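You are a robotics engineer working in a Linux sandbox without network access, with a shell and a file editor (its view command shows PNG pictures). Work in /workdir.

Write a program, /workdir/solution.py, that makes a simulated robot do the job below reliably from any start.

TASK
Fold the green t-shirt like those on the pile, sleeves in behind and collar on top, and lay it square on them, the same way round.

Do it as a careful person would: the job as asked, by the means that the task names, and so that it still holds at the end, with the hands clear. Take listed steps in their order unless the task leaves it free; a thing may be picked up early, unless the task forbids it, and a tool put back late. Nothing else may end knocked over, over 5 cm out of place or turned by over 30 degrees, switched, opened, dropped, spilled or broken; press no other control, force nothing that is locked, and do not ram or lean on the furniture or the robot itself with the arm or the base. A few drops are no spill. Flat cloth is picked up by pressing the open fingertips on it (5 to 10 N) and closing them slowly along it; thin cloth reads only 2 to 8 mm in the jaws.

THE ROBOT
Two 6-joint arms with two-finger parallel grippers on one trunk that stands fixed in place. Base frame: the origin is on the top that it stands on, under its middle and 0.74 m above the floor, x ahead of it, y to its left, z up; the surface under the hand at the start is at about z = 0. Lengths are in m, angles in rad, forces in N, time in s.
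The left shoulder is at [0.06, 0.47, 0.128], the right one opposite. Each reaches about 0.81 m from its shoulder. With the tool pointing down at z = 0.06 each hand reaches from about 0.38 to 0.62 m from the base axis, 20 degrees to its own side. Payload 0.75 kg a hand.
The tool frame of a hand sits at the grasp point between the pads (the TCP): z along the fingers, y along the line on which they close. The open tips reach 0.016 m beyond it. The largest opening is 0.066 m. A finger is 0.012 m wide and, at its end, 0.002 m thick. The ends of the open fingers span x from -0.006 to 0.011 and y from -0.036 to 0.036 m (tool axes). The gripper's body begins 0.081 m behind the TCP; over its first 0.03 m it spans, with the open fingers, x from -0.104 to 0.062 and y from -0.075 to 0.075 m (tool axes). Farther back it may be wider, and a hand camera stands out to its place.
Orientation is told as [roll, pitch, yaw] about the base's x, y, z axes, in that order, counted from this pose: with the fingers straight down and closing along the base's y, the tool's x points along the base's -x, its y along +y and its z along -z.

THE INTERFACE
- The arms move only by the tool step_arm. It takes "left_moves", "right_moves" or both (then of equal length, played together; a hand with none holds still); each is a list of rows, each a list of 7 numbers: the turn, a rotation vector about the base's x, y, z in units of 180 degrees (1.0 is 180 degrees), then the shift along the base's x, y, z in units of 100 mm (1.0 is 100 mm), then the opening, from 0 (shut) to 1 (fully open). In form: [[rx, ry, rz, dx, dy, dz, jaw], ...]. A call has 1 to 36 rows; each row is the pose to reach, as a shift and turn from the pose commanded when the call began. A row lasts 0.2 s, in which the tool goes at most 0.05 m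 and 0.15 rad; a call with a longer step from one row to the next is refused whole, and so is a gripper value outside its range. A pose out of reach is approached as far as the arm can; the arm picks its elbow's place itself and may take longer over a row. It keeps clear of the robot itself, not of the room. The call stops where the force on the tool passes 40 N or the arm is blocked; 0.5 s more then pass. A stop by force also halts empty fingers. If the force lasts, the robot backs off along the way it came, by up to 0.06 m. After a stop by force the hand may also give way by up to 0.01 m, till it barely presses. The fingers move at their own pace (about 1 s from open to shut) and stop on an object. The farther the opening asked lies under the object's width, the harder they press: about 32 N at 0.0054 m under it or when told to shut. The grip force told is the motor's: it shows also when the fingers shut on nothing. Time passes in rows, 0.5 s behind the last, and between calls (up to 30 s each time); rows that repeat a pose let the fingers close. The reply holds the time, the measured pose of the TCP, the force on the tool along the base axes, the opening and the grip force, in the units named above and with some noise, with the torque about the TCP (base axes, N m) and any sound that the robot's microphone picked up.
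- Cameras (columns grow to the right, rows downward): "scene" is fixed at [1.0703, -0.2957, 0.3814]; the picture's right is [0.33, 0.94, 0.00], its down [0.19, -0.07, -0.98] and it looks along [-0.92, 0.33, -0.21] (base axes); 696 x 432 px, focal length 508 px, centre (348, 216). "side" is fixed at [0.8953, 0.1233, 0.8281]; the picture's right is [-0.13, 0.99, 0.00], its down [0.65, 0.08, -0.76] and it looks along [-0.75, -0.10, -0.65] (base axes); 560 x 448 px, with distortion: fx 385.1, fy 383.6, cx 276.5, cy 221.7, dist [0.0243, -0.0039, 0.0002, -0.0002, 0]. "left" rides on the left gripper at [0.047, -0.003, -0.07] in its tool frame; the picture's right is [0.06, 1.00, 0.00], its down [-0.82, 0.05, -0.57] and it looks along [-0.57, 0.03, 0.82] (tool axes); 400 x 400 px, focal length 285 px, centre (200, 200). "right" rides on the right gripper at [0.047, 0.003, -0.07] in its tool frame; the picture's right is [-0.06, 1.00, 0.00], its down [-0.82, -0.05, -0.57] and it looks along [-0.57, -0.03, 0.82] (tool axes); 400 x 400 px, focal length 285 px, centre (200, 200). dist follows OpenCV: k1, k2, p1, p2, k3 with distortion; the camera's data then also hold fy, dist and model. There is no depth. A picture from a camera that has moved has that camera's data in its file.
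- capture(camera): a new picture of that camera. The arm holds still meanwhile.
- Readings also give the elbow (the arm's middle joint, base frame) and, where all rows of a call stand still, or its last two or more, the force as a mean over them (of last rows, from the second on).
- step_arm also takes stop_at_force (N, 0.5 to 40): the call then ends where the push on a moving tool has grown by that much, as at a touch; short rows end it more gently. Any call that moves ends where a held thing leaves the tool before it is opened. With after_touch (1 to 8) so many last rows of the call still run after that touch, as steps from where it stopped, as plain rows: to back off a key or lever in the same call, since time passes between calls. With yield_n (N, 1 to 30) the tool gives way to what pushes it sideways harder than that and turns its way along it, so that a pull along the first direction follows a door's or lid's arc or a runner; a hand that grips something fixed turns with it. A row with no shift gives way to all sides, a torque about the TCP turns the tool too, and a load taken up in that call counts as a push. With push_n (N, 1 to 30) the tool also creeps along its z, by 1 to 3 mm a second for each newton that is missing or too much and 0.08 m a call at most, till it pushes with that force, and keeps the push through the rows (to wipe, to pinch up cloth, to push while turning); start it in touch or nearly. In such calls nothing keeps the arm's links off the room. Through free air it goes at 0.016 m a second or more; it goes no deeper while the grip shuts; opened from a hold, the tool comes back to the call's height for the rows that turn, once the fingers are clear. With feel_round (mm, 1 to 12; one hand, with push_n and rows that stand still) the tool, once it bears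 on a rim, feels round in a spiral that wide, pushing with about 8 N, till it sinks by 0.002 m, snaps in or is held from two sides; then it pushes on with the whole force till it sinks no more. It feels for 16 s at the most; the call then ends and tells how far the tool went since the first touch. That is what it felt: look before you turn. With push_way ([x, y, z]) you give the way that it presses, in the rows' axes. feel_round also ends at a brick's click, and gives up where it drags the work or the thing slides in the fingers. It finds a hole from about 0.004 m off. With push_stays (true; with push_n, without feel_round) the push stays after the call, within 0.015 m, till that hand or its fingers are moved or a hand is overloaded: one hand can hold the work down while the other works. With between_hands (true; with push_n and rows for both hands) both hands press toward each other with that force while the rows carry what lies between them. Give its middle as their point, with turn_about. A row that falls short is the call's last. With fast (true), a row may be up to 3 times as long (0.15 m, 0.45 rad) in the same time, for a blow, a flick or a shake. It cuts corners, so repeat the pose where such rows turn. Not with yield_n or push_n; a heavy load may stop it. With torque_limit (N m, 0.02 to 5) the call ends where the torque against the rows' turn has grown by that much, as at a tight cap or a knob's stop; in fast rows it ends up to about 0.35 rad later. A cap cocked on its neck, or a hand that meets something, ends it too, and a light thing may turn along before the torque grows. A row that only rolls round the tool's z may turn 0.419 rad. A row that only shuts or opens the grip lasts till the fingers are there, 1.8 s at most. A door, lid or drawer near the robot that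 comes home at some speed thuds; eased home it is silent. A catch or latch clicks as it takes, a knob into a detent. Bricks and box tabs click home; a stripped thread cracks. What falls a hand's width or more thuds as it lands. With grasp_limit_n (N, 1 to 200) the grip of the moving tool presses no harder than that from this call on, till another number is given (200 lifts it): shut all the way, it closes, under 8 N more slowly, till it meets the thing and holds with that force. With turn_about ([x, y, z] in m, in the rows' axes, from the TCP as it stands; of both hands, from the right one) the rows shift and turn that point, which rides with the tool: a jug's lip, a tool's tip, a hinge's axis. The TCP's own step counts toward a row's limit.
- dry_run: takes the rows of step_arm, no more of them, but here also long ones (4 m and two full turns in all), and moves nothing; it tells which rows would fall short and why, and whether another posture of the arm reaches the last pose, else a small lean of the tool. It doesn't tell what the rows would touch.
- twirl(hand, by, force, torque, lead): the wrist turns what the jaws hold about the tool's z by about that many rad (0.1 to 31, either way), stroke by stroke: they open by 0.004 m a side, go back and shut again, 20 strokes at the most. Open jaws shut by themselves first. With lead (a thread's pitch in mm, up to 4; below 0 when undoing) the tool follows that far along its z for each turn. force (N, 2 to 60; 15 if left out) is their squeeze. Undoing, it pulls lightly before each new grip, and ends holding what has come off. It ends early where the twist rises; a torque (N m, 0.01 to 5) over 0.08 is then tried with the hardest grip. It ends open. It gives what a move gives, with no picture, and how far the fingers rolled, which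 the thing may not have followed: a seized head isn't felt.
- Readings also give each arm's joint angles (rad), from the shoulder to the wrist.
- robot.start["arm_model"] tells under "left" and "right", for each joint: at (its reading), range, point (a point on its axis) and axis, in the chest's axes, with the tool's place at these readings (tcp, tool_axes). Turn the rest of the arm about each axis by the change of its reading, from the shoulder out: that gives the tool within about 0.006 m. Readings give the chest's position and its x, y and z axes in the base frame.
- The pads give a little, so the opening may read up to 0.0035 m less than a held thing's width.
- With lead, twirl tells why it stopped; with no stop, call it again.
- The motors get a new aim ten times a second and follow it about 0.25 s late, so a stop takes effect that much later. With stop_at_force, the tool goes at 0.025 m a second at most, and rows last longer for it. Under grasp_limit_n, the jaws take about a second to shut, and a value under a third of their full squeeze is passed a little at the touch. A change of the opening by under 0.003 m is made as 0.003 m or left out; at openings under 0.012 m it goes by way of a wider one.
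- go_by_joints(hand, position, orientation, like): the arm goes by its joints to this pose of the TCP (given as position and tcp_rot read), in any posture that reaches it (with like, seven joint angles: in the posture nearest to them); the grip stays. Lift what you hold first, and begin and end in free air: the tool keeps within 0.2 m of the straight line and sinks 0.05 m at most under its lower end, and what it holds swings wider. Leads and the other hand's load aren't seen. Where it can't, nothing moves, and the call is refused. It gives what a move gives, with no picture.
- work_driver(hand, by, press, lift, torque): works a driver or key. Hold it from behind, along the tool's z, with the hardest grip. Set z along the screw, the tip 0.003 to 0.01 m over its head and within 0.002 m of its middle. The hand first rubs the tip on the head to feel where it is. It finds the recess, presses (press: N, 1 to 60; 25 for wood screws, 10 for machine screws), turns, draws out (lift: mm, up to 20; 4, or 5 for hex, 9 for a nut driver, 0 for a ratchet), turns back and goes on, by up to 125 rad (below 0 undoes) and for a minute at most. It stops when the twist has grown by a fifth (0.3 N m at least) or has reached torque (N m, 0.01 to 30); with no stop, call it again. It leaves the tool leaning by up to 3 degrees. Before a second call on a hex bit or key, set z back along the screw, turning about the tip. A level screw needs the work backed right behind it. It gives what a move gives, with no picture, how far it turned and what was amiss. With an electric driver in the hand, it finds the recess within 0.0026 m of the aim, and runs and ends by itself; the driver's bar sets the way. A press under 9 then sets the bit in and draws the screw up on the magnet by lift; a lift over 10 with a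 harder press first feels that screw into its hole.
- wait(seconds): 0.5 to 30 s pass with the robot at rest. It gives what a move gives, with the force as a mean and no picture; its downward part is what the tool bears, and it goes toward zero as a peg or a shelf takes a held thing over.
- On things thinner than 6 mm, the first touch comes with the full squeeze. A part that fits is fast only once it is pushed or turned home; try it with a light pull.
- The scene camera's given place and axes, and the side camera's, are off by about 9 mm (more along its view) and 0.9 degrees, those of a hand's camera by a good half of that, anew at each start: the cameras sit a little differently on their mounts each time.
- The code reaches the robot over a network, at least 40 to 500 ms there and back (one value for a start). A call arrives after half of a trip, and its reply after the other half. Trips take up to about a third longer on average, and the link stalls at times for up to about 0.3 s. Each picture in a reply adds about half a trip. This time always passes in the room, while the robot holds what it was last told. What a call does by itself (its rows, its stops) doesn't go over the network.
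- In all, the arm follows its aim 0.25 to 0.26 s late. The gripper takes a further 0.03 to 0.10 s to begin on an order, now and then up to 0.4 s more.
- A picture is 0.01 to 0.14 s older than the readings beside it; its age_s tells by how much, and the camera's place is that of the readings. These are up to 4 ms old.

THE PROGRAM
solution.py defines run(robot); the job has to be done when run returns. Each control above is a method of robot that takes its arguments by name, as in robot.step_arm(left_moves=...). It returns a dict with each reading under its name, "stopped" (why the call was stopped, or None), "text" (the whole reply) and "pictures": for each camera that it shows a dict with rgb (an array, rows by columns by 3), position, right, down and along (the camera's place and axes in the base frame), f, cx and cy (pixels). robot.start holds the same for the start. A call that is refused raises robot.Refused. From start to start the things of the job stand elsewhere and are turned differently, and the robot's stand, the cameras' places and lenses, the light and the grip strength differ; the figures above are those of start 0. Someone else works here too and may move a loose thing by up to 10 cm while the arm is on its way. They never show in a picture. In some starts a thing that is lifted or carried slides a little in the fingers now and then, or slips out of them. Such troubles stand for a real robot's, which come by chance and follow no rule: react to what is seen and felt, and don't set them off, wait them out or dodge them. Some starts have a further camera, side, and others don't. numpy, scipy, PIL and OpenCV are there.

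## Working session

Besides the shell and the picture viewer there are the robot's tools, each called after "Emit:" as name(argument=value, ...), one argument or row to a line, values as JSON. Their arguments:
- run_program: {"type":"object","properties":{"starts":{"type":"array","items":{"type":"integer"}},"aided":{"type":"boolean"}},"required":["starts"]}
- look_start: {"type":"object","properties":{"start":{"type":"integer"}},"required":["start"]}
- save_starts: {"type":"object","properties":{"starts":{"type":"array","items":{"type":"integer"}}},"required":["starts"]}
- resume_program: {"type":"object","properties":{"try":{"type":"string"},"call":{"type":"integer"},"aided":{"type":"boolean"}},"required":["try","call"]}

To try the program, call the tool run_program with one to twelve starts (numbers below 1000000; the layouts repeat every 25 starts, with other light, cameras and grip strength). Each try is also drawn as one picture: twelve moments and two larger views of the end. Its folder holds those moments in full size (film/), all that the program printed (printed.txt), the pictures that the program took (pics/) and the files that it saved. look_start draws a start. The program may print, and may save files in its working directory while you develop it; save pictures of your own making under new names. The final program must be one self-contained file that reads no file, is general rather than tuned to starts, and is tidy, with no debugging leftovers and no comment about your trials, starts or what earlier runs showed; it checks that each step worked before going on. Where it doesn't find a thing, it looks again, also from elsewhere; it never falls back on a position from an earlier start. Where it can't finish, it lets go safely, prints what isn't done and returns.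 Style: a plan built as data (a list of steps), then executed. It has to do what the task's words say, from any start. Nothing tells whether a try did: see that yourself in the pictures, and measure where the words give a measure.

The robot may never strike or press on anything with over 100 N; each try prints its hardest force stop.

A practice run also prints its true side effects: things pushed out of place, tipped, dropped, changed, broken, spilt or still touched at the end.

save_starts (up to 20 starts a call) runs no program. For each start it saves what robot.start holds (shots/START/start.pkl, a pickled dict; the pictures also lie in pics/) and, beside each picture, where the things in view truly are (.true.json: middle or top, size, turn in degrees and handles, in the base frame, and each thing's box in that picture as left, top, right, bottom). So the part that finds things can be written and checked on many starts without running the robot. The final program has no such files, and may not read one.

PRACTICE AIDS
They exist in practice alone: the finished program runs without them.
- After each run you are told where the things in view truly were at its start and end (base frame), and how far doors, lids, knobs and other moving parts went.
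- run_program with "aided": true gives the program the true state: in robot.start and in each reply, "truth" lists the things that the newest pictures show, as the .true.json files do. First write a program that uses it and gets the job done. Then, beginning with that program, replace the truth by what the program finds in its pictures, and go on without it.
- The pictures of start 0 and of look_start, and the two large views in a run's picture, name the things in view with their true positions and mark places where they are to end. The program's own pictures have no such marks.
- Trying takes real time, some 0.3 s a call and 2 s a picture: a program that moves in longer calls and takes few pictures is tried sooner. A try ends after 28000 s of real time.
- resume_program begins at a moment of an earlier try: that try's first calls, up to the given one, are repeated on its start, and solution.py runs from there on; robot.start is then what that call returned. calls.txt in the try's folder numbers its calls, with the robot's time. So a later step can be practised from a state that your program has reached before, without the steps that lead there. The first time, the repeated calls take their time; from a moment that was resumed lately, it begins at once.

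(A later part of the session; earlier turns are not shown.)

```bash
cd /workdir && cat src/j_plan.py && cat dev/mk.sh dev/c1.py dev/brief.sh
```

```text
# ------------------------------------------------------------------- the job

TIME_LIMIT, MAX_SETBACKS = 2400.0, 8


class OutOfTime(Exception):
    """The job has taken too long."""


class Job:
    """What the steps know and hand on to each other."""

    def __init__(self, robot):
        self.rig, self.setbacks, self.views = Rig(robot), 0, []
        self.pile = self.pile_home = self.side = self.lane = self.facing = self.length = self.seen = None
        self.pile_moved = self.stacked = False

    def shirt(self, z=0.006):
        """The shirt's footprint on the level z; the last pictures serve if the arms have not moved since."""
        fresh = self.seen is not None and self.seen[0] is self.rig.reading
        shirt = search(self.rig, self.seen[1] if fresh else survey(self.rig), z)
        self.seen = self.rig.reading, shirt.views
        return shirt

    def check_time(self):
        if self.rig.reading["t"] > TIME_LIMIT:
            raise OutOfTime("the time is up")

    def demand(self, holds, complaint, patience):
        """Insist on something; a matter of neatness only up to so many setbacks (0: always)."""
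        if not holds and not 0 < patience <= self.setbacks:
            raise Trouble(complaint)


def calibrate_arms(job):
    job.views += tour(job.rig)
    error, matches = calibrate(job.views)
    job.demand(matches > 60, "too little to be seen for calibrating the arms", 1)
    job.rig.set_error(error)
    for view in job.views:
        view.correct(error[view.hand])


def find_pile(job):
    """Find the pile, and choose the y at which the shirt can be laid out clear of it."""
    views, job.views = job.views or survey(job.rig), []
    job.pile, pile = see_pile(job.rig, views, False)
    job.pile_home, job.side = job.pile, -np.sign(job.pile[1])
    room = np.abs(pile.outline[pile.outline[:, 0] < 0.45, 1]).min(initial=1.0)
    job.lane = np.sign(job.pile[1]) * np.clip(room - 0.31, -0.04, 0.0)


def clear_lane(job):
    """Before another try at folding: the shirt comes off the pile, and the pile goes back to its place."""
    if not job.pile_moved:
        return
    job.check_time()
    rig, shirt = job.rig, job.shirt(0.03)
    if job.stacked or clearance(job.pile, shirt.outline) < 0.01:
        away = np.array([0.33, -0.25 * np.sign(job.pile_home[1])])
        point, inward = shirt.tip(-np.linalg.norm(shirt.outline - away, axis=1))
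        spot = point + 0.02 * inward
        hand, pose = best_pinch(spot, inward, 0.045, PILE_HEIGHT * (clearance(job.pile, spot[None]) < 0))
        pinch(rig, {hand: pose})
        rig.move({hand: [upright(at(xy, z), pose[YAW]) for xy, z in ((spot, 0.5), (away, 0.55), (away, 0.15))]})
        release(rig)
        shirt, job.stacked = job.shirt(), False
    follow_pile(job, job.pile)
    send_pile_home(job, np.vstack([FIXTURES, shirt.outline[::6]]))


def return_pile(job):
    if job.pile_moved:
        follow_pile(job, job.pile)
        send_pile_home(job)


def let_all_go(job):
    release(job.rig)


def clear_hands(job):
    park(job.rig, *HANDS)


Step = namedtuple("Step", "task action back_to")
PLAN = [
    Step("calibrate the arms", calibrate_arms, calibrate_arms),
    Step("find the pile", find_pile, find_pile),
    Step("clear the space between the arms", clear_lane, clear_lane),
    Step("lay the shirt flat, face up", lay_flat, clear_lane),
    Step("fold its lower half behind", fold_in_half, clear_lane),
    Step("fold its sides and sleeves behind", fold_sides, clear_lane),
    Step("slide the pile between the arms", fetch_pile, fetch_pile),
    Step("lay the shirt on the pile", stack, clear_lane),
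    Step("slide the pile back to its place", return_pile, return_pile),
    Step("take the hands clear", clear_hands, clear_hands),
]
# What is done before giving up, so that nothing is left held or out of place.
WIND_UP = [let_all_go, return_pile, clear_hands]


def attempt(job, action):
    """Do one action; returns what went wrong, if anything."""
    try:
        action(job)
    except (Trouble, OutOfTime, job.rig.robot.Refused) as trouble:
        return trouble
    return None


def execute(job):
    """Work through the plan, going back as it says after a setback; returns the steps that are left undone."""
    index = 0
    while index < len(PLAN) and job.setbacks <= MAX_SETBACKS:
        step = PLAN[index]
        trouble = attempt(job, step.action)
        if trouble is None:
            index += 1
            continue
        print(f"setback in '{step.task}': {trouble}")
        if isinstance(trouble, OutOfTime):
            break
        job.setbacks += 1
        attempt(job, let_all_go)
        if not isinstance(trouble, Miss):
            index = [earlier.action for earlier in PLAN].index(step.back_to)
    return PLAN[index:]


def run(robot):
    job = Job(robot)
    undone = execute(job)
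    if undone:
        for action in WIND_UP:
            attempt(job, action)
    for step in undone:
        print("not done:", step.task)
#!/bin/bash
cd /workdir && cat src/[a-y]_*.py dev/harness.py "$@" > solution.py && python -c "import ast;ast.parse(open('solution.py').read())" && python -m pyflakes solution.py 2>/dev/null | grep -v "unused\|redefin" ; date
def GATES(c): return True
def configure():
    global TIME_LIMIT,MAX_SETBACKS
    TIME_LIMIT,MAX_SETBACKS=720,3
#!/bin/bash
# run number, starts
r=$1; shift
for s in "$@"; do echo "=== $s"; grep "^SHIRT\|^setback\|^not done\|^STACKERR\|^CREASE\|^HALF\|^END\|^CRASH\|^!!\|^DEMAND\|^>> spread\|^HEMLAY\|^>> fold\|^>> fetch\|^>> stack\|^>> return\|^SEEN\|^PUSH\|TEXT\|^NOTE" runs/0${r}_start$s/log.txt | sed 's/np.float64//g; s/ hem \[[^]]*\]//; s/ pile \[.*//; s/{.left.*//' | awk '$0!=p{print} {p=$0}' | cut -c1-170; done
```

```bash
cd /workdir && cat src/c_rig.py src/d_setup.py src/e_see.py
```

```text
# -------------------------------------------------------------------- motion

QUICK, BRISK, STEADY, GENTLE, SLOW = 0.12, 0.07, 0.04, 0.025, 0.015


class Rig:
    """Both arms, driven in true (calibrated) poses."""

    def __init__(self, robot):
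        self.robot, self.reading = robot, robot.start
        self.error = {hand: np.zeros(12) for hand in HANDS}
        self.aim = {}
        for hand in HANDS:
            gap = self.gap(hand)
            self.aim[hand] = pose_of(hand, *self.read(hand), gap if gap > 0.015 else 0.0)

    def read(self, hand):
        """The tool's place and axes as the motors tell them."""
        return (np.array(self.reading[hand + "_position"], float),
                Rotation.from_euler("xyz", self.reading[hand + "_tcp_rot"]).as_matrix() @ FINGERS_DOWN)

    def joints(self, hand):
        return np.delete(np.array(self.reading[hand + "_joint angles"], float), 2) * JOINT_SIGNS[hand]

    def gap(self, hand):
        return self.reading[hand + "_finger_gap"]

    def shifted(self, hand, position, axes, sign):
        """A read pose turned into the true one (sign 1), or the other way (sign -1)."""
        q = inverse(hand, position, axes)
        (p0, r0), (p1, r1) = forward(hand, q), forward(hand, q + sign * self.error[hand][:6])
        return position + p1 - p0, r1 @ r0.T @ axes

    def order(self, hand, pose):
        return self.shifted(hand, pose[:3], axes_of(pose), -1)

    def where(self, hand):
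        """The pose that the hand has truly got to."""
        return pose_of(hand, *self.shifted(hand, *self.read(hand), 1), self.aim[hand][GAP])

    def set_error(self, error):
        orders = {hand: self.order(hand, self.aim[hand]) for hand in HANDS}
        self.error = error
        for hand in HANDS:
            self.aim[hand] = pose_of(hand, *self.shifted(hand, *orders[hand], 1), self.aim[hand][GAP])

    def play(self, rows, loaded=False, **options):
        """Run through these poses, one to a row; returns the number of the row that ended the call early, or 0."""
        for first in range(0, len(next(iter(rows.values()))), 36):
            moves = {}
            for hand, poses in rows.items():
                origin, origin_axes = self.order(hand, self.aim[hand])
                moves[hand + "_moves"] = []
                for pose in poses[first:first + 36]:
                    position, axes = self.order(hand, pose)
                    row = np.r_[turn_of(axes @ origin_axes.T) / math.pi, (position - origin) * 10,
                                np.clip(pose[GAP] / MAX_GAP, 0, 1)]
                    moves[hand + "_moves"].append(row.tolist())
            self.reading = self.robot.step_arm(**moves, **options)
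            ended = self.reading["stopped"] or next((key for key in self.reading if " hand " in key), None)
            number = int(next(iter(re.findall(r"row (\d+)", ended)), 1)) if ended else 36
            for hand, poses in rows.items():
                self.aim[hand] = poses[first:first + number][-1].copy()
                if ended or "push_n" in options:
                    self.aim[hand] = self.where(hand)
            if ended:
                return first + number
        if not loaded:
            for hand in rows:
                self.aim[hand][:GAP] += 0.4 * np.clip(self.where(hand) - self.aim[hand], -0.03, 0.03)[:GAP]
        return 0

    def rows(self, tracks, pace):
        """Cut the legs between poses into rows that the joints can follow, with both hands in step."""
        rows, last = [], np.array([self.aim[hand] for hand in tracks])
        for goals, step in zip(zip(*tracks.values()), itertools.cycle(np.atleast_1d(pace))):
            end = np.array(list(map(fitted, tracks, goals)))
            poses = np.array([last] + [list(map(fitted, tracks, pair)) for pair in np.linspace(last, end, 17)[1:]])
            joints = [[inverse(hand, pose[:3], axes_of(pose)) for hand, pose in zip(tracks, pair)] for pair in poses]
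            spans = np.diff(poses, axis=0)
            efforts = np.max([np.linalg.norm(spans[..., :3], axis=-1),
                              (np.linalg.norm(spans[..., LEAN], axis=-1) + np.abs(spans[..., YAW])) / 3,
                              np.abs(wrap(np.diff(joints, axis=0))).max(-1) / (3.0 + 0.06 / step)], axis=(0, 2))
            done = np.r_[0.0, np.cumsum(efforts + 1e-9)]
            rows += list(interp1d(done, poses, axis=0)(np.linspace(0, done[-1], 1 + math.ceil(done[-1] / step))[1:]))
            last = end
        return dict(zip(tracks, np.swapaxes(rows, 0, 1)))

    def move(self, tracks, pace=STEADY, loaded=False):
        """Go through each hand's poses in straight legs; pace is one length of row, or one for each leg.
        Where an arm falls short, or its own haste reads as a force, the rest is done slowly."""
        for _ in range(4):
            fast, rows = np.max(pace) > STEADY + 0.006, self.rows(tracks, pace)
            ended = self.play(rows, loaded, **({"fast": True} if fast else {}))
            stopped = self.reading["stopped"]
            if stopped and not (fast and "force" in stopped):
                raise Trouble(stopped)
            tracks, pace = {hand: [*poses[ended:], poses[-1]] for hand, poses in rows.items()}, STEADY
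            if not ended or all(norm(poses[0][:3] - self.aim[hand][:3]) < 0.012 and len(poses) == 1
                                for hand, poses in tracks.items()):
                return
        raise Trouble("an arm could not get where it had to go")

    def look(self, hand):
        picture = self.robot.capture(camera=hand)["pictures"][hand]
        return View(hand, picture, self.joints(hand)).correct(self.error[hand])


# Calibration views for the left hand (the right one mirrors them): camera, aim on the table, wrist roll.
INNER_VIEWS = [((0.30, 0.14, 0.55), (0.30, -0.05), -2.8), ((0.42, 0.15, 0.40), (0.28, 0.05), -1.9),
               ((0.22, 0.12, 0.42), (0.22, 0.0), -1.0), ((0.24, 0.16, 0.36), (0.38, 0.0), 0.0),
               ((0.36, 0.20, 0.45), (0.36, 0.12), 1.0), ((0.28, 0.10, 0.38), (0.15, 0.02), 1.9),
               ((0.42, 0.18, 0.52), (0.36, 0.05), 2.8)]
OUTER_VIEWS = [((0.36, 0.42, 0.52), (0.36, 0.36), -2.6), ((0.45, 0.40, 0.38), (0.40, 0.45), -1.5),
               ((0.30, 0.48, 0.36), (0.42, 0.38), -0.5), ((0.30, 0.36, 0.36), (0.42, 0.42), 0.5),
               ((0.42, 0.50, 0.40), (0.34, 0.30), 1.5), ((0.40, 0.36, 0.50), (0.42, 0.42), 2.4),
               ((0.30, 0.40, 0.55), (0.25, 0.15), 2.8)]


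def view_pose(hand, camera, target, roll):
    s = SIDE[hand]
    return looking(hand, np.array(camera) * [1, s, 1], np.array(target) * [1, s], roll * s)


def home(hand, gap=MAX_GAP):
    return np.array([0.33, 0.44 * SIDE[hand], 0.28, 0.0, 0.0, 0.0, gap])


def tour(rig):
    rig.move({hand: [home(hand)] for hand in HANDS}, 0.09)
    stops = list(zip(INNER_VIEWS, OUTER_VIEWS[::-1]))
    stops += [(outer, inner) for inner, outer in stops[::-1]]
    views = []
    for stop in stops:
        poses = {hand: view_pose(hand, *spot) for hand, spot in zip(HANDS, stop)}
        rig.move({hand: [poses[hand]] * 3 for hand in HANDS}, 0.09)
        views += [rig.look(hand) for hand in HANDS]
    return views


# ---------------------------------------------------------- seeing the cloth

TABLE_GRID = Grid((-0.05, -0.72), (0.84, 0.72), 0.002)
GREEN, YELLOW, ORANGE, BARE, ANY = range(5)
PILE_HEIGHT, PILE_HALF = 0.042, np.array([0.1145, 0.0945])
# The flat shirt: hem to collar, and half of the body's and of the collar's width.
SHIRT_LENGTH, BODY_HALF, COLLAR_HALF = 0.42, 0.152, 0.047


def tones(rgb):
    """Logarithms of red over green and blue over green, and of the brightness."""
    logs = np.log(cv2.GaussianBlur(rgb.astype(np.float32), (0, 0), 0.8) + 4)
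    return logs[..., 0] - logs[..., 1], logs[..., 2] - logs[..., 1], logs[..., 1]


def sort_colours(rgb):
    """Masks of the green cloth, the yellow print, the pile's orange and the bare top in a hand camera's picture."""
    red, blue, light = tones(rgb)
    warm = (red > -0.05) & (red < 0.33) & (blue < -0.08) & (blue > -0.55) & (light > 4.2)
    table = [np.median(t[warm]) if warm.sum() > 2000 else usual
             for t, usual in ((red, 0.12), (blue, -0.25), (light, 5.1))]
    margin = np.interp(light, (4.8, 5.45), (0.27, 0.13))  # colours pale in bright light
    red, blue, light = red - table[0], blue - table[1], light - table[2]
    green = (red < -margin) & (blue + 0.55 * red < 0.08) & (light > -2.6)
    yellow = (blue < -0.45) & (red > -0.15) & (red < 0.3) & (light > -1.2)
    orange = ~yellow & (red > 0.19) & (blue < -0.12) & (light > -2.0)
    return green, yellow, orange, ~green & ~yellow & ~orange & (light > -1.05), np.ones_like(green)


def votes(views, z):
    """For each colour and each cell of the level z, how many pictures show the cell in that colour."""
    counts = np.zeros((5, *TABLE_GRID.shape))
    for view in views:
        uv = view.project(TABLE_GRID.points(z)).astype(np.float32)
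        for count, mask in zip(counts, sort_colours(view.rgb)):
            count += cv2.remap(np.float32(mask & (view.clear > 0)), uv, None, cv2.INTER_LINEAR) > 0.5
    return counts


def disc(radius):
    return cv2.getStructuringElement(cv2.MORPH_ELLIPSE, (2 * radius + 1, 2 * radius + 1))


def patch(mask, weight):
    """The connected part of the mask that holds the most weight, without its holes."""
    mask = cv2.morphologyEx(np.uint8(mask), cv2.MORPH_CLOSE, disc(2))
    labels, count = ndimage.label(cv2.morphologyEx(mask, cv2.MORPH_OPEN, disc(1)))
    weights = np.bincount(labels.ravel(), weight.ravel(), count + 1)[1:]
    return ndimage.binary_fill_holes(labels == 1 + weights.argmax()) if count and weights.max() > 0 else labels < 0


class Footprint:
    """Cloth of these colours with its outline on the level z, put together from several pictures."""

    def __init__(self, views, z=0.006, colours=(GREEN,)):
        counts, grid = votes(views, z), TABLE_GRID
        own = counts[list(colours)].sum(0)
        mask = patch(2 * (own + counts[YELLOW]) > counts[:ANY].sum(0), own > 0)
        self.views, self.points, self.emblem = views, grid.xy[mask], grid.xy[mask & (counts[YELLOW] > own)]
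        self.area, self.emblem_area = len(self.points) * grid.cell ** 2, len(self.emblem) * grid.cell ** 2
        self.found = self.area > 0.004
        hidden = grid.xy[(cv2.dilate(np.uint8(mask), disc(2)) > 0) & (counts[ANY] == 0)]
        self.whole = self.found and len(hidden) < 20
        if self.found:
            self.centre, self.unseen = self.points.mean(0), hidden[len(hidden) // 2] if len(hidden) else None
            contour = max(cv2.findContours(np.uint8(mask), cv2.RETR_EXTERNAL, cv2.CHAIN_APPROX_NONE)[0], key=len)
            self.outline = grid.metres(contour[:, 0])

    def tip(self, scores):
        """The best-scoring point of the outline, and the way from it into the cloth."""
        point = self.outline[np.argmax(scores)]
        return point, unit(self.points[np.linalg.norm(self.points - point, axis=1) < 0.05].mean(0) - point)

    def hem(self, depth=0.12, rough=0.0, spread=180):
        """The end that looks most like the lower edge of a flat body, within so many degrees of a rough heading: its
        two corners, the way from it up the body, and the share by which the cloth there differs from a rectangle."""
        points, cell, width = self.points[::3], 3 * TABLE_GRID.cell ** 2, 2 * BODY_HALF
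        options = []
        for angle in rough + np.radians(np.arange(-spread, spread, 2)):
            u, v = axes_2d(angle) @ points.T
            end = np.sort(u)[round(0.01 * width / cell)] - 0.01
            band = u < end + depth
            middle = np.median(v[band])
            inside = (band & (u > end) & (np.abs(v - middle) < BODY_HALF)).sum()
            options.append((1 + (band.sum() - 2 * inside) * cell / (width * depth), angle, end, middle))
        misfit, angle, end, middle = min(options)
        u, v = axes_2d(angle) @ self.outline.T
        corners = [self.outline[np.argmax(side * v - u + (np.hypot(u - end, v - middle - side * BODY_HALF) < 0.08))]
                   for side in (1, -1)]
        return corners, towards(angle), misfit

    def collar(self, up, middle):
        """The middle between the collar's two points at the end that `up` leads to, looked for near the line
        through `middle`."""
        u, v = axes_2d(heading(up)) @ (self.outline - middle).T
        across = np.arange(-0.13, 0.13, 0.001)
        top = ndimage.gaussian_filter1d([u[np.abs(v - a) < 0.002].max(initial=u.min()) for a in across], 1.5)
        tries = np.arange(-0.05, 0.05, 0.001)[:, None]
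        outer, points, inner = (np.interp(tries + share * COLLAR_HALF * np.array([1, -1]), across, top)
                                for share in (1.45, 0.95, 0.4))
        dips = np.minimum(points - inner, 0.012).sum(1) + 0.5 * np.minimum(points - outer, 0.008).sum(1)
        best = np.argmax(ndimage.gaussian_filter1d(dips, 2.0) + 0.2 * points.min(1))
        return middle + points[best].mean() * up + tries[best] * left_of(up)

    def box(self, rough):
        """The rectangle that holds nearly all of the cloth: its place (x, y, a heading near the rough one),
        half its length and width, and how far any cloth sticks out of it."""
        boxes = []
        for angle in rough + np.radians(np.arange(-35, 35, 0.5)):
            low, high = np.percentile(self.points[::3] @ axes_2d(angle).T, (1.5, 98.5), axis=0)
            boxes.append((np.r_[(low + high) / 2 @ axes_2d(angle), angle], (high - low) / 2 / 0.97))
        place, half = min(boxes, key=lambda box: box[1].prod())
        return place, half, (np.abs(within(place, self.outline)) - half).max()


def within(place, points):
    """The points in the axes of a place (x, y, heading)."""
    return (points - place[:2]) @ axes_2d(place[2]).T


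class Layout:
    """The axes of the shirt as it lies flat: from the middle of its collar, u points up the body and v across."""

    def __init__(self, shirt, collar, hem):
        self.shirt, self.collar, self.hem = shirt, collar, hem
        self.length, self.up = norm(collar - hem), unit(collar - hem)
        self.place, self.across = np.r_[collar, heading(self.up)], left_of(self.up)
        self.u, self.v = within(self.place, shirt.outline).T

    def point(self, u, v):
        return self.collar + u * self.up + v * self.across

    def hand(self, side):
        """The hand on the side where v has this sign."""
        return "left" if side * self.across[1] > 0 else "right"

    def edge(self, side, u, band=0.01):
        """How far out the cloth reaches on one side, about the level u."""
        return (side * self.v[np.abs(self.u - u) < band]).max(initial=0.0)

    def top(self, v):
        return self.u[np.abs(self.v - v) < 0.003].max(initial=-self.length)

    def bottom(self, v):
        return self.u[np.abs(self.v - v) < 0.003].min(initial=0.0)

    def is_open(self):
        """Whether the whole body lies spread out, however the sleeves may lie."""
        edges = np.array([[self.edge(side, u) for side in (1, -1)] for u in (-0.23, -0.27, -0.32)])
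        return (abs(self.length - SHIRT_LENGTH) < 0.055 and np.abs(edges - BODY_HALF).max() < 0.035
                and edges.sum(1).min() > 0.265 and min(self.edge(side, -0.12) for side in (1, -1)) > 0.125)


def flat_layout(shirt):
    corners, up, _ = shirt.hem()
    hem = np.mean(corners, axis=0)
    return Layout(shirt, shirt.collar(up, hem), hem)


def half_layout(shirt, facing):
    """The axes of the shirt when it is folded in half, its collar roughly facing that way; the fold is its hem."""
    corners, up, _ = shirt.hem(0.04, heading(facing), 20)
    fold = np.mean(corners, axis=0)
    fold += up * np.percentile((shirt.points - fold) @ up, 0.5)
    return Layout(shirt, shirt.collar(up, fold), fold)


def parcel_layout(shirt, facing):
    """The axes of the folded shirt: along its edges, and through the print on its chest."""
    if shirt.emblem_area < 0.001:
        raise Trouble("the shirt's front is not on top")
    place, half, _ = shirt.box(heading(facing))
    middle = place[:2] + within(place, shirt.emblem.mean(0))[1] * left_of(towards(place[2]))
    return Layout(shirt, middle + half[0] * towards(place[2]), middle - half[0] * towards(place[2]))
```

```bash
cd /workdir && cat src/f_hands.py src/g_pile.py
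```

```text
# ------------------------------------------------------ looking and pinching

SURVEY_VIEW = ((0.34, 0.18, 0.57), (0.35, 0.07), 2.9)
SEARCH_SPOTS = [(x, y * side) for x, y in ((0.35, 0.35), (0.55, 0.2), (0.2, 0.2), (0.5, 0.5)) for side in (1, -1)]


def other(hand):
    return HANDS[1 - HANDS.index(hand)]


def free_hands(rig):
    return [hand for hand in HANDS if rig.aim[hand][GAP] > 0]


def nearest(hands, xy):
    return min(hands, key=lambda hand: norm(xy - SHOULDER[hand][:2]))


def rise(rig, hands, z=0.13):
    """Take the hands that are near the table straight up, without haste."""
    low = [hand for hand in hands if rig.aim[hand][Z] < z - 0.02]
    if low:
        rig.move({hand: [changed(rig.aim[hand], z=z)] for hand in low})


def park(rig, *hands):
    """Take these hands out of the way, unless they hold the shirt."""
    away = [hand for hand in free_hands(rig) if hand in hands and norm(rig.aim[hand][:3] - home(hand)[:3]) > 0.05]
    if away:
        rise(rig, away)
        rig.move({h: [changed(rig.aim[h], z=max(rig.aim[h][Z], 0.25)), home(h)] for h in away}, QUICK)


def survey(rig):
    """A picture from each hand of the table between the arms."""
    rise(rig, HANDS)
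    rig.move({hand: [view_pose(hand, *SURVEY_VIEW)] * 2 for hand in HANDS}, QUICK)
    return [rig.look(hand) for hand in HANDS]


def overlook(rig, xy):
    """A picture of this place from above, or from as nearly above it as a free hand can get."""
    hand = nearest(free_hands(rig), xy)
    back = unit(SHOULDER[hand][:2] - xy)
    poses = (looking(hand, at(xy + pull * back, 0.53), xy, 2.8 * SIDE[hand], 0.8) for pull in np.arange(0, 0.6, 0.04))
    pose = next((pose for pose in poses if pose is not None), None)
    if pose is not None:
        if SIDE[hand] * (pose[1] - rig.aim[other(hand)][1]) < 0.3:
            park(rig, other(hand))
        rise(rig, [hand], 0.19)
        rig.move({hand: [pose] * 2}, QUICK)
    return rig.look(hand)


def search(rig, views, z, colours=(GREEN,)):
    """The footprint of cloth in these pictures; looks from other places too until all of it has been seen."""
    cloth = Footprint(views, z, colours)
    for spot in np.array(SEARCH_SPOTS):
        if cloth.whole:
            break
        spot = (cloth.centre + cloth.unseen) / 2 if cloth.found else spot
        cloth = Footprint(cloth.views + [overlook(rig, spot)], z, colours)
    if not cloth.found:
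        raise Trouble("cannot see the " + ("pile" if ORANGE in colours else "green shirt"))
    return cloth


def pinch_pose(hand, xy, closing, gap, z=0.0, to_turn=0.0):
    """Fingertips on the level z about xy, closing as nearly that way as they can, with room in the wrist to turn
    by so much afterwards; and a cost for the compromise."""
    out = outward(hand, xy)
    wanted = nearest_yaw(heading(closing) + math.pi / 2, out - to_turn / 2)
    options = [(math.inf, None)]
    for swing in (0.0, 0.2, -0.2, 0.4, -0.4, 0.6, -0.6, 0.9, -0.9, 1.2, -1.2):
        along = towards(nearest_yaw(wanted + swing, out))
        for lean in np.arange(0.0, 0.8, 0.05):
            pose = fingertips(at(xy, z), lean * along, wanted + swing, gap)
            if reachable(hand, pose) and reachable(hand, changed(pose, z=z + 0.05)):
                options.append((abs(swing) + 0.7 * lean, pose))
                break
    return min(options, key=lambda option: option[0])


def best_pinch(xy, closing, gap, z=0.0):
    """The hand that pinches best there, and its pose."""
    options = {hand: pinch_pose(hand, xy, closing, gap, z) for hand in HANDS}
    hand = min(HANDS, key=lambda h: options[h][0] + 0.3 * norm(xy - SHOULDER[h][:2]))
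    return hand, options[hand][1]


def mirror_twist(closing, crease):
    """How far a wrist must turn for its jaws to become their own mirror image about the crease."""
    return -wrap(2 * (heading(closing) - heading(crease)))


def jaw_line(pose):
    return towards(pose[YAW] + math.pi / 2)


def pinch(rig, poses):
    """Press the open fingertips on the cloth and close them slowly along it."""
    if any(pose is None for pose in poses.values()):
        raise Trouble("the cloth is out of reach")
    park(rig, *(hand for hand in HANDS if hand not in poses))
    rise(rig, poses)
    rig.move({h: [changed(p, p[:2] + (0.0, 0.07 * SIDE[h]), p[Z] + 0.15), changed(p, z=p[Z] + 0.06),
                  changed(p, z=p[Z] + 0.035)] for h, p in poses.items()}, (QUICK, STEADY, GENTLE))
    rig.move({h: [changed(p, z=p[Z] + 0.004)] for h, p in poses.items()}, SLOW, loaded=True)
    rig.play({h: [rig.aim[h]] * 4 + [changed(rig.aim[h], gap=0.0)] for h in poses}, push_n=7)
    for _ in range(2):
        if any(rig.gap(hand) > 0.02 for hand in poses):
            rig.play({h: [changed(rig.aim[h], gap=0.0)] for h in poses}, loaded=True)
    for hand in poses:
        rig.aim[hand][GAP] = 0.0
    if any(rig.gap(hand) < 0.001 for hand in poses):
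        raise Miss("the fingers shut on nothing")


def let_go(rig, ways, gap=0.03):
    """Open these hands, and draw each one its way out of the cloth."""
    rig.play({hand: [changed(rig.aim[hand], gap=gap)] for hand in ways}, loaded=True)
    rig.move({h: [changed(rig.aim[h], rig.aim[h][:2] + way, rig.aim[h][Z] + 0.015, gap)] for h, way in ways.items()},
             GENTLE, loaded=True)


def release(rig):
    """Set down whatever the hands still hold, and lift them clear."""
    shut = [hand for hand in HANDS if rig.aim[hand][GAP] < 0.015]
    try:
        high = [hand for hand in shut if rig.gap(hand) > 0.001 and rig.aim[hand][Z] > 0.16]
        if high:
            rig.move({hand: [changed(rig.aim[hand], z=0.14)] for hand in high})
    finally:
        if shut:
            let_go(rig, {hand: np.zeros(2) for hand in shut}, 0.04)
        rise(rig, HANDS)


def upright(position, yaw):
    """A pose with shut fingers that point down."""
    return np.r_[position, 0.0, 0.0, yaw, 0.0]


class Bar:
    """Both hands holding the cloth, their fingertips moved like the ends of a level bar that comes to point along
    `line` (from the right hand to the left one). Each wrist turns with the bar, and by its twist on top of that;
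    each hand leans toward the other by its slant."""

    def __init__(self, rig, line, twists=(0.0, 0.0), slants=(0.0, 0.0)):
        self.rig, self.line = rig, line
        self.twists, self.slants = dict(zip(HANDS, twists)), dict(zip(HANDS, slants))
        self.yaws = {hand: rig.aim[hand][YAW] for hand in HANDS}
        left, right = self.ends()
        self.middle, self.width = (left + right) / 2, norm(left - right)
        self.spin = wrap(heading(line) - heading(left - right))

    def ends(self):
        return [tip_of(self.rig.where(hand))[:2] for hand in HANDS]

    def pose(self, hand, middle, z, share=1.0, lean=np.zeros(2)):
        way = SIDE[hand] * towards(heading(self.line) - (1 - share) * self.spin)
        tip, yaw = at(middle + self.width / 2 * way, z), self.yaws[hand] + share * (self.spin + self.twists[hand])
        return fingertips(tip, fitted(hand, fingertips(tip, lean - self.slants[hand] * way, yaw))[LEAN], yaw)

    def go(self, stops, pace, loaded=True):
        self.rig.move({hand: [self.pose(hand, *stop) for stop in stops] for hand in HANDS}, pace, loaded)

    def hoist(self, middle, z):
        self.go([(self.middle, 0.065, 0.0), ((self.middle + middle) / 2, 0.025 + 0.6 * z, 0.5), (middle, z)],
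                (STEADY, BRISK, BRISK), loaded=False)

    def tension(self):
        forces = np.subtract(self.rig.reading["right_force"], self.rig.reading["left_force"])
        return forces[:2] @ self.line / 2


# ---------------------------------------------------------- sliding the pile
# Only one arm reaches the pile where it stands, and it takes two to lay a folded shirt on it. So the pile is
# pushed between the arms and back again. Its place is a vector: x, y and the heading of its collar end.

PUSH_LEANS = (0.35, 0.45, 0.25, 0.55, 0.15, 0.05)
PUSH_LENGTHS = (0.03, 0.06, 0.1, 0.14, 0.17, 0.2, 0.23, 0.28, 0.34, 0.42)
PUSH_BENDS = (0.0, -0.8, 0.8, -1.8, 1.8, -2.8, 2.8)
PUSH_HEIGHT, SLANT, SPIN_ARM, RUN_UP = 0.014, 0.12, 0.112, 0.035
PUSH_SCATTER = np.array([0.01, 0.012, 0.1])
POLE = np.zeros(2)
FIXTURES = np.array([centre + radius * towards(a) for a in np.arange(0, 6.28, 0.2) for centre, radius in
                     ((POLE, 0.06), (SHOULDER["left"][:2], 0.115), (SHOULDER["right"][:2], 0.115))])


def see_pile(rig, views, stacked, rough=None):
    """The pile's place, and its footprint. Its collar end is the one away from the print, if not roughly known."""
    pile = search(rig, views, *((PILE_HEIGHT + 0.016, (GREEN, ORANGE)) if stacked else (PILE_HEIGHT - 0.004, (ORANGE,))))
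    if not 0.6 < pile.area / (4 * PILE_HALF.prod()) < 1.6 or rough is None and pile.emblem_area < 0.0004:
        raise Trouble("cannot make out the pile")
    return pile.box(heading(pile.centre - pile.emblem.mean(0)) if rough is None else rough)[0], pile


def follow_pile(job, expected):
    job.pile = see_pile(job.rig, [overlook(job.rig, expected[:2])], job.stacked, expected[2])[0]


def push_for(start, goal):
    """How two fingertips slide the pile along the arc from start to goal: the face's inward heading and the spot
    on it, in the pile's axes, and what the push costs; None if the pile would not follow."""
    spin, dx, dy = wrap(goal[2] - start[2]), goal[0] - start[0], goal[1] - start[1]
    length, way = math.hypot(dx, dy), math.atan2(dy, dx) - start[2] - spin / 2
    face = round(way / (math.pi / 2)) % 4
    slant = wrap(way - face * math.pi / 2)
    depth, half = PILE_HALF[face % 2], PILE_HALF[1 - face % 2]
    offset = -(SPIN_ARM ** 2 * spin / max(length, 1e-6) + depth * math.sin(slant)) / math.cos(slant)
    if abs(slant) > SLANT or abs(spin) > length / 0.3 or abs(offset) > (0.012 if face == 2 else half - 0.055):
        return None
    inward = face * math.pi / 2
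    cost = 0.25 + length * (1 + 1.5 * abs(slant)) + 0.3 * abs(spin)
    return inward, np.array([-depth, offset]) @ axes_2d(inward), cost


def arc_places(start, goal, count):
    spin = wrap(goal[2] - start[2])
    chords = [share * np.sinc(share * spin / (2 * math.pi)) / np.sinc(spin / (2 * math.pi))
              * (goal[:2] - start[:2]) @ axes_2d((share - 1) * spin / 2) for share in np.linspace(0, 1, count)]
    return [np.r_[start[:2] + chord, start[2] + share * spin] for chord, share in zip(chords, np.linspace(0, 1, count))]


def clearance(place, obstacles):
    return (np.abs(within(place, obstacles)) - PILE_HALF).max(1).min()


def push_track(start, goal, obstacles, hands):
    """The hand, the poses (with a run-up) and the last direction of that push; None if it is blocked or out of reach."""
    inward, spot, _ = push_for(start, goal)
    places = arc_places(start, goal, 3 + int(norm(goal[:2] - start[:2]) / 0.05))
    if min(clearance(place, obstacles) for place in places) < min(0.01, clearance(start, obstacles) - 0.002):
        return None
    places.insert(0, start)
    ways = [towards(place[2] + inward) for place in places]
    tips = [place[:2] + spot @ axes_2d(place[2]) for place in places]
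    tips[0] = tips[0] - RUN_UP * ways[0]
    if np.linalg.norm(obstacles - tips[0], axis=1).min() < 0.05 or min(norm(tip - POLE) for tip in tips) < 0.16:
        return None
    for lean, hand in itertools.product(PUSH_LEANS, sorted(hands, key=lambda h: norm(tips[0] - SHOULDER[h][:2]))):
        yaw = nearest_yaw(heading(ways[0]), outward(hand, (tips[0] + tips[-1]) / 2))
        if lean > 0.4 and towards(yaw) @ ways[0] < 0 or max(norm(tip - SHOULDER[hand][:2]) for tip in tips) > 0.7:
            continue
        poses = [fingertips(at(tip, PUSH_HEIGHT), lean * way, yaw + wrap(heading(way) - heading(ways[0])), MAX_GAP)
                 for tip, way in zip(tips, ways)]
        if all(reachable(hand, pose) for pose in [changed(poses[0], z=0.07)] + poses):
            return hand, poses, ways[-1]
    return None


def offset_of(place, goal):
    return np.abs(np.r_[place[:2] - goal[:2], wrap(place[2] - goal[2])])


def first_push(start, goal, slack, obstacles, hands):
    """Where the first push leads on the cheapest route found to within `slack` of the goal."""
    ends = [goal + 0.95 * slack * corner for corner in itertools.product((0, -1, 1), repeat=3)]
    queue, visited, order = [(0.0, 0, 0.0, [start])], set(), itertools.count(1)
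    while queue and len(visited) < 2500:
        _, _, cost, route = heapq.heappop(queue)
        place = route[-1]
        cell, arrived = tuple(np.round(place / (0.02, 0.02, 0.12))), np.all(offset_of(place, goal) < slack)
        if cell in visited and not arrived or len(route) > 1 and not push_track(*route[-2:], obstacles, hands):
            continue
        if arrived:
            return route[1]
        visited.add(cell)
        squares = [np.r_[place[:2] + length * towards(place[2] + (face * math.pi + bend * length) / 2),
                         place[2] + bend * length]
                   for face, length, bend in itertools.product(range(4), PUSH_LENGTHS, PUSH_BENDS)]
        for number, stop in enumerate(ends + squares):
            push, left = push_for(place, stop), offset_of(stop, goal)
            if push:
                to_come = 2.5 * norm(left[:2]) + 0.4 * left[2] + 0.3 * (number >= len(ends))
                heapq.heappush(queue, (cost + push[-1] + to_come, next(order), cost + push[-1], route + [stop]))
    raise Trouble("found no way to slide the pile")


def shove(rig, hand, poses, way):
    """One push; where the fingers are held up on the way, it just ends there."""
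    park(rig, other(hand))
    rise(rig, [hand], 0.19)
    rig.move({hand: [changed(poses[0], z=0.21), changed(poses[0], z=0.055)]}, (QUICK, STEADY))
    rig.move({hand: poses[:1]}, SLOW)
    rig.play(rig.rows({hand: poses[1:]}, 0.02), loaded=True)
    clear = changed(rig.aim[hand], rig.aim[hand][:2] - RUN_UP * way, rig.aim[hand][Z] + 0.01)
    rig.move({hand: [clear, changed(clear, z=0.19)]})


def slide_pile(job, goal, slack, obstacles):
    """Push the pile until it is seen within `slack` of the goal, give or take the scatter of a push."""
    hands = free_hands(job.rig)
    for _ in range(12):
        if np.all(offset_of(job.pile, goal) < slack + PUSH_SCATTER):
            return
        stop = first_push(job.pile, goal, slack, obstacles, hands)
        job.pile_moved = True
        shove(job.rig, *push_track(job.pile, stop, obstacles, hands))
        follow_pile(job, stop)
    raise Trouble("the pile does not go where it is pushed")


def send_pile_home(job, obstacles=FIXTURES):
    """Slide the pile to where it stood, erring away from the arm's base."""
    goal = job.pile_home.copy()
    while clearance(goal, FIXTURES) < 0.016:
        goal[:2] += 0.002 * unit(goal[:2] - SHOULDER[nearest(HANDS, goal[:2])][:2])
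    slide_pile(job, goal, np.array([0.01, 0.01, 0.12]), obstacles)
    job.pile_moved = False
```

```bash
cd /workdir && cat src/h_unfold.py dev/e8.py dev/harness.py
```

```text
# ----------------------------------------------------- laying the shirt flat

ALONG_X, ALONG_Y = np.eye(2)
HEM_HOLD, HEM_MISFIT, TANGLED, ROUNDS = 0.288, 0.155, 0.066, 18
FRONT, UNKNOWN, BACK = 1, 0, -1
TRAIL_VIEW = ((0.22, 0.18, 0.45), (0.32, 0.0), 0.0)
# The two ways to lay the shirt down between the arms: the x of its hem, and the way up its body.
LAYS = ((0.145, ALONG_X), (0.59, -ALONG_X))
# Tracks of the fingertips. For shaking: x and height. For laying: distance from where the hem is to end, and height.
SHAKE_OUT = [(0.5, 0.51), (0.38, 0.41)] * 2 + [(0.63, 0.43)] * 2 + [(0.46, 0.285), (0.32, 0.145), (0.22, 0.02)]
TURN_OVER = [(0.05, 0.47)] * 2 + [(0.2, 0.315), (0.34, 0.185), (0.44, 0.285)]
LAY_DOWN = [(0.46, 0.47)] * 3 + [(0.29, 0.305), (0.14, 0.145), (0.04, 0.02), (0.0, 0.011)]


def hoist_and_drag(rig, hand):
    """Shake the shirt from one hand and draw it over the table, so that its lowest point trails; returns the way."""
    start, end = np.array([0.175, -0.07 * SIDE[hand]]), np.array([0.495, 0.165 * SIDE[hand]])
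    top, dip, middle, low = (upright(at(xy, z), rig.aim[hand][YAW]) for xy, z in (
        (start, 0.58), (start, 0.36), (0.6 * start + 0.4 * end, 0.5), (end, 0.18)))
    rig.move({hand: [changed(rig.aim[hand], z=0.15), top, dip, top, dip, top, top, middle, low]},
             [STEADY, BRISK] + [QUICK] * 4 + [STEADY] * 3)
    return unit(end - start)


def spread(job):
    """Stretch the shirt between both hands, shake it out and lay it down toward the robot."""
    bar, middle = Bar(job.rig, ALONG_Y), np.array([0.39, job.lane])
    bar.width = min(bar.width, 0.4)
    bar.hoist(middle, 0.49)
    while bar.width < 0.52 and bar.tension() < 4.5:
        bar.width += 0.025
        bar.go([(middle, 0.49)], STEADY)
    bar.width = norm(np.subtract(*bar.ends()))
    bar.go([(np.array([x, middle[1]]), z) for x, z in SHAKE_OUT], [QUICK] * 4 + [BRISK] * 2 + [0.045] * 3)


def spread_by_ends(job, shirt, scores, hoists):
    """Hang the shirt from the best-scoring point of its outline and then from whatever hangs lowest, so many times
    in all, which finds two ends of it; then spread it by them."""
    rig = job.rig
    point, inward = shirt.tip(scores - 3 * np.maximum(0, 0.17 - shirt.outline[:, 0]))
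    for count in range(1, hoists + 3):
        depth = 0.035 if count == 1 and hoists > 1 else 0.018  # a heap's outline looks wider than it is
        hand, pose = best_pinch(point + depth * inward, inward, 0.048)
        pinch(rig, {hand: pose})
        way, free = hoist_and_drag(rig, hand), other(hand)
        rig.move({free: [view_pose(free, *TRAIL_VIEW)] * 2}, QUICK)
        trail = Footprint([rig.look(free)])
        if not trail.found:
            raise Trouble("lost sight of the shirt")
        point, inward = trail.tip(-trail.outline @ way)
        pose = pinch_pose(free, point + 0.018 * inward, inward, 0.045)[1]
        if count >= hoists and pose is not None and norm(point - rig.aim[hand][:2]) > 0.22:
            pinch(rig, {free: pose})
            return spread(job)
        release(rig)
    raise Trouble("found no two ends of the shirt")


def spread_again(job, shirt):
    """Spread the shirt by what hung lowest the last time and the point farthest from that."""
    lowest = shirt.tip(shirt.outline[:, 0])
    tips = [lowest, shirt.tip(np.linalg.norm(shirt.outline - lowest[0], axis=1))]
    options = [(math.inf, None)]
    for pair in (tips, tips[::-1]):
        span = pair[0][0] - pair[1][0]
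        spin = wrap(heading(ALONG_Y) - heading(span))
        costs, poses = zip(*(pinch_pose(hand, point + 0.018 * inward, inward, 0.045, to_turn=spin)
                             for hand, (point, inward) in zip(HANDS, pair)))
        if span[1] > -0.05 and norm(span) > 0.22:
            options.append((sum(costs) + abs(spin), poses))
    poses = min(options, key=lambda option: option[0])[1]
    if poses is None:
        raise Trouble("the ends of the shirt are out of reach")
    pinch(job.rig, dict(zip(HANDS, poses)))
    spread(job)


def hem_hold(corners, up, face):
    """The best way to take the hem's corners so that the shirt comes to lie face up: the poses, the lay, and whether
    that turns the shirt over; or None."""
    options = [(math.inf, None)]
    for pair, lay in itertools.product((corners, corners[::-1]), LAYS):
        span = pair[0] - pair[1]
        spin = wrap(heading(ALONG_Y) - heading(span))
        flips = bool(towards(heading(up) + spin) @ lay[1] < 0)
        ways = [unit(up - SIDE[hand] * unit(span)) for hand in HANDS]
        costs, poses = zip(*(pinch_pose(hand, corner + 0.016 * way, way, 0.04, 0.0, spin + flips * mirror_twist(way, span))
                             for hand, corner, way in zip(HANDS, pair, ways)))
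        if span[1] > -0.08 and abs(spin) < 2.3 and norm(span) > 0.2 and flips == (face != FRONT):
            options.append((sum(costs) + 0.5 * abs(spin), (dict(zip(HANDS, poses)), lay, flips)))
    return min(options, key=lambda option: option[0])[1]


def lay_by_hem(job, poses, lay, flips):
    """Let the shirt hang from the corners of its hem, and lay it down collar first."""
    pinch(job.rig, poses)
    hem, up, hem_line = np.array([lay[0], job.lane]), lay[1], poses["left"][:2] - poses["right"][:2]
    bar = Bar(job.rig, ALONG_Y, [flips * mirror_twist(jaw_line(poses[hand]), hem_line) for hand in HANDS])
    bar.width = HEM_HOLD
    stops = [(hem + distance * up, z) for distance, z in (LAY_DOWN if flips else TURN_OVER + LAY_DOWN)]
    bar.hoist(hem + 0.25 * up, 0.47)
    bar.go(stops, [BRISK] + [STEADY] * (len(stops) - 1))
    let_go(job.rig, {hand: 0.025 * SIDE[hand] * ALONG_Y - 0.035 * up for hand in HANDS}, 0.04)


def face_of(layout):
    """Which side of the body is up. A print right at the far end from the hem is on a part that has flopped over."""
    if layout.shirt.emblem_area < 0.0006:
        return BACK if layout.length > 0.33 else UNKNOWN
    return FRONT if within(layout.place, layout.shirt.emblem.mean(0))[0] < -0.06 else BACK


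def lay_flat(job):
    """Work the shirt open until it lies flat and face up between the arms."""
    spreads = lays = 0
    for _ in range(ROUNDS):
        job.check_time()
        shirt = job.shirt()
        layout, (corners, up, misfit) = flat_layout(shirt), shirt.hem()
        if face_of(layout) == FRONT and layout.is_open() and abs(layout.up[0]) > 0.95:
            return
        hold = hem_hold(corners, up, face_of(layout))
        try:
            if hold and misfit < HEM_MISFIT and shirt.area > TANGLED and lays < 5:
                spreads, lays = 0, lays + (1 if layout.length > 0.33 or spreads else 2)
                lay_by_hem(job, *hold)
            elif spreads % 3 and shirt.area > TANGLED:
                spreads += 1
                spread_again(job, shirt)
            elif spreads:
                spreads = 1
                spread_by_ends(job, shirt, shirt.outline[:, 0], 1)
            else:
                spreads, lays = 1, 0
                reach = np.linalg.norm(shirt.outline - shirt.centre, axis=1)
                spread_by_ends(job, shirt, reach, 1 if shirt.area > TANGLED else 2)
        except Trouble:
            spreads = 0
        release(job.rig)
    raise Trouble("could not get the shirt to lie flat")
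_run=run
def _lay(l): return f"L {l.length:.3f} up {heading(l.up):.2f} hem {l.hem} edges {np.array([l.edge(s,u) for u in (-0.12,-0.23,-0.32) for s in (1,-1)])} open {l.is_open()} face {face_of(l)}"
_shirt=Job.shirt
def shirt_(self,z=0.006):
    f=_shirt(self,z); c,up,m=f.hem(); print(f'SHIRT #{SPY.n} t={self.rig.reading["t"]} area {f.area:.3f} bee {f.emblem_area:.4f} misfit {m:.3f}',_lay(flat_layout(f))); tru(); return f
Job.shirt=shirt_
for n_ in 'spread_by_ends spread_again fold_in_half fold_sides fetch_pile stack return_pile clear_lane'.split(): traced(n_)
def _bee(l): return within(l.place,l.shirt.emblem.mean(0)) if l.shirt.emblem_area else None
traced('half_layout',lambda l,*a: print('HALF L %.3f'%l.length,l.place,'edges',np.array([l.edge(s,u) for u in (0.03-l.length,-0.1) for s in (1,-1)]),'top',np.array([l.top(v) for v in (0.095,-0.095)]),'bee',_bee(l)),tag=False)
traced('parcel_layout',lambda l,*a: print('PARCEL L %.3f'%l.length,l.place,'box',l.shirt.box(l.place[2]),'edges',np.array([l.edge(s,u) for u in (-0.045,0.03-l.length) for s in (1,-1)]),'bee',_bee(l)),tag=False)
_se=stack_errors
traced('lies_square',lambda r,job,l,slack: (print('STACKERR',r,slack,(_se(job,l).ravel()*1000).round(0),'bee',within(job.pile,l.shirt.emblem.mean(0)),'beyond %.3f'%(np.abs(within(job.pile,l.shirt.outline))-PILE_HALF).max(),'pile',job.pile),slabs(),tru()),tag=False)
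traced('pinch_crease',lambda bar,rig,*a: print('CREASE gaps',rig.gap('left'),rig.gap('right'),'width %.3f spin %.2f'%(bar.width,bar.spin),bar.slants),tag=False)
traced('lay_by_hem',lambda r,job,poses,lay,flips: print('HEMLAY',lay,flips))
traced('shove',lambda r,rig,hand,poses,way: print('PUSH',hand,'lean %.2f'%(poses[0][LEAN]@way),poses[0][:2],poses[-1][:2]))
def _sp(r,rig,views,st,rough=None): print('SEEN',r[0],'area %.4f'%r[1].area); slabs()
traced('see_pile',_sp)
for k_,s_ in enumerate(PLAN): PLAN[k_]=s_._replace(action=globals()[s_.action.__name__],back_to=globals()[s_.back_to.__name__]) if s_.action.__name__!='g' else s_
_demand=Job.demand
def demand(self,holds,complaint,patience):
    if not holds: print('DEMAND failed:',complaint)
    if GATES(complaint): _demand(self,holds,complaint,patience)
Job.demand=demand
_init=Job.__init__
def init(self,robot):
    global JOB
    _init(self,robot); JOB=self; prepare(self)
Job.__init__=init
import traceback as _tb
SKIP=28
def prepare(job): pass
def run(robot):
    configure()
    try: _run(Spy(robot))
    except Exception: print('CRASH',_tb.format_exc())
    finally:
        print('END',JOB.rig.reading['t'],_time.time()-_W0); tru(); slabs(); dump(error=JOB.rig.error,skip=SKIP)

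import time as _time, pickle as _pickle, builtins as _b, os as _os
np.set_printoptions(precision=3,suppress=True,linewidth=220)
_LOG=open('log.txt','w'); _W0=_time.time(); REC=[]
ST=int(re.findall(r'start(\d+)',_os.getcwd())[0]) if '_start' in _os.getcwd() else 0
def print(*a):
    _LOG.write(' '.join(str(x) for x in a)+'\n'); _LOG.flush()
class Spy:
    def __init__(s,robot):
        global SPY
        SPY=s; s._r=robot; s.start=robot.start; s.Refused=robot.Refused; s.n=0; s.rig=None; s.truth=robot.start.get('truth')
    def __getattr__(s,name):
        def call(**k):
            res=getattr(s._r,name)(**k); s.n+=1
            if res.get('truth'): s.truth=res['truth']
            e={a:b for a,b in res.items() if a not in('text','pictures')}; e.update(call=name,n=s.n,args={a:b for a,b in k.items() if 'moves' not in a}); REC.append(e)
            if name!='capture':
                hs=[h for h in HANDS if h+'_moves' in k]
                print(f"  #{s.n} [{_time.time()-_W0:.0f}s t={res.get('t')}] rows={len(k[hs[0]+'_moves']) if hs else ''} {e['args']}",*[f"| {h[0]} {res[h+'_position']} F{res[h+'_force']} gap {res[h+'_finger_gap']}" for h in hs])
                extra=[l[:150] for l in res.get('text','').split('\n') if l and not l.startswith(('t:','left_','right_','chest','stops so far','left joints','right joints'))]
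                if extra: print('      TEXT',extra)
            return res
        return call
    def shirt(s):
        t=[x for x in (s.truth or []) if 'green' in x['name']]
        return t[0] if t else None
def tru():
    t=SPY.shirt()
    if t: print('   TRUTH',t['own_corners'],t['neck'],t['lies_open'],t['top_z'])
def slabs(): print('   SLABS',[(x['centre'],x.get('yaw')) for x in SPY.truth or [] if 'folded' in x['name']])
VIEWS=[]; TAG=['']
_look=Rig.look
def _spy_look(self,hand):
    v=_look(self,hand); VIEWS.append(dict(n=self.robot.n,hand=hand,joints=v.joints,rgb=v.rgb,focal=v.focal,centre=v.centre,mount=v.mount,mount_axes=v.mount_axes,error=self.error[hand].copy(),truth=self.robot.truth,tag=TAG[0])); return v
Rig.look=_spy_look
_play=Rig.play
def _spy_play(self,rows,loaded=False,**o):
    r=_play(self,rows,loaded,**o)
    if r: print('      ENDED',r)
    REC[-1]['aim']={h:rows[h][-1] for h in rows}; REC[-1]['where']={h:self.where(h) for h in HANDS}
    print('       off(mm)',*[f"{h[0]} {((self.where(h)-rows[h][-1])[:3]*1000).round(0)} aim {rows[h][-1]}" for h in rows])
    return r
Rig.play=_spy_play
def dump(**k): _pickle.dump(dict(rec=REC,views=VIEWS,**k),open('log.pkl','wb'))
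def traced(name,after=None,tag=True):
    f=globals()[name]
    def g(*a,**k):
        print('>>',name,*[x for x in a if isinstance(x,(np.ndarray,float,int,str)) and np.size(x)<8])
        if tag: TAG[0]=name
        try: r=f(*a,**k)
        except Trouble as e:
            print('!!',name,repr(e)); raise
        if after: after(r,*a)
        return r
    globals()[name]=g
```

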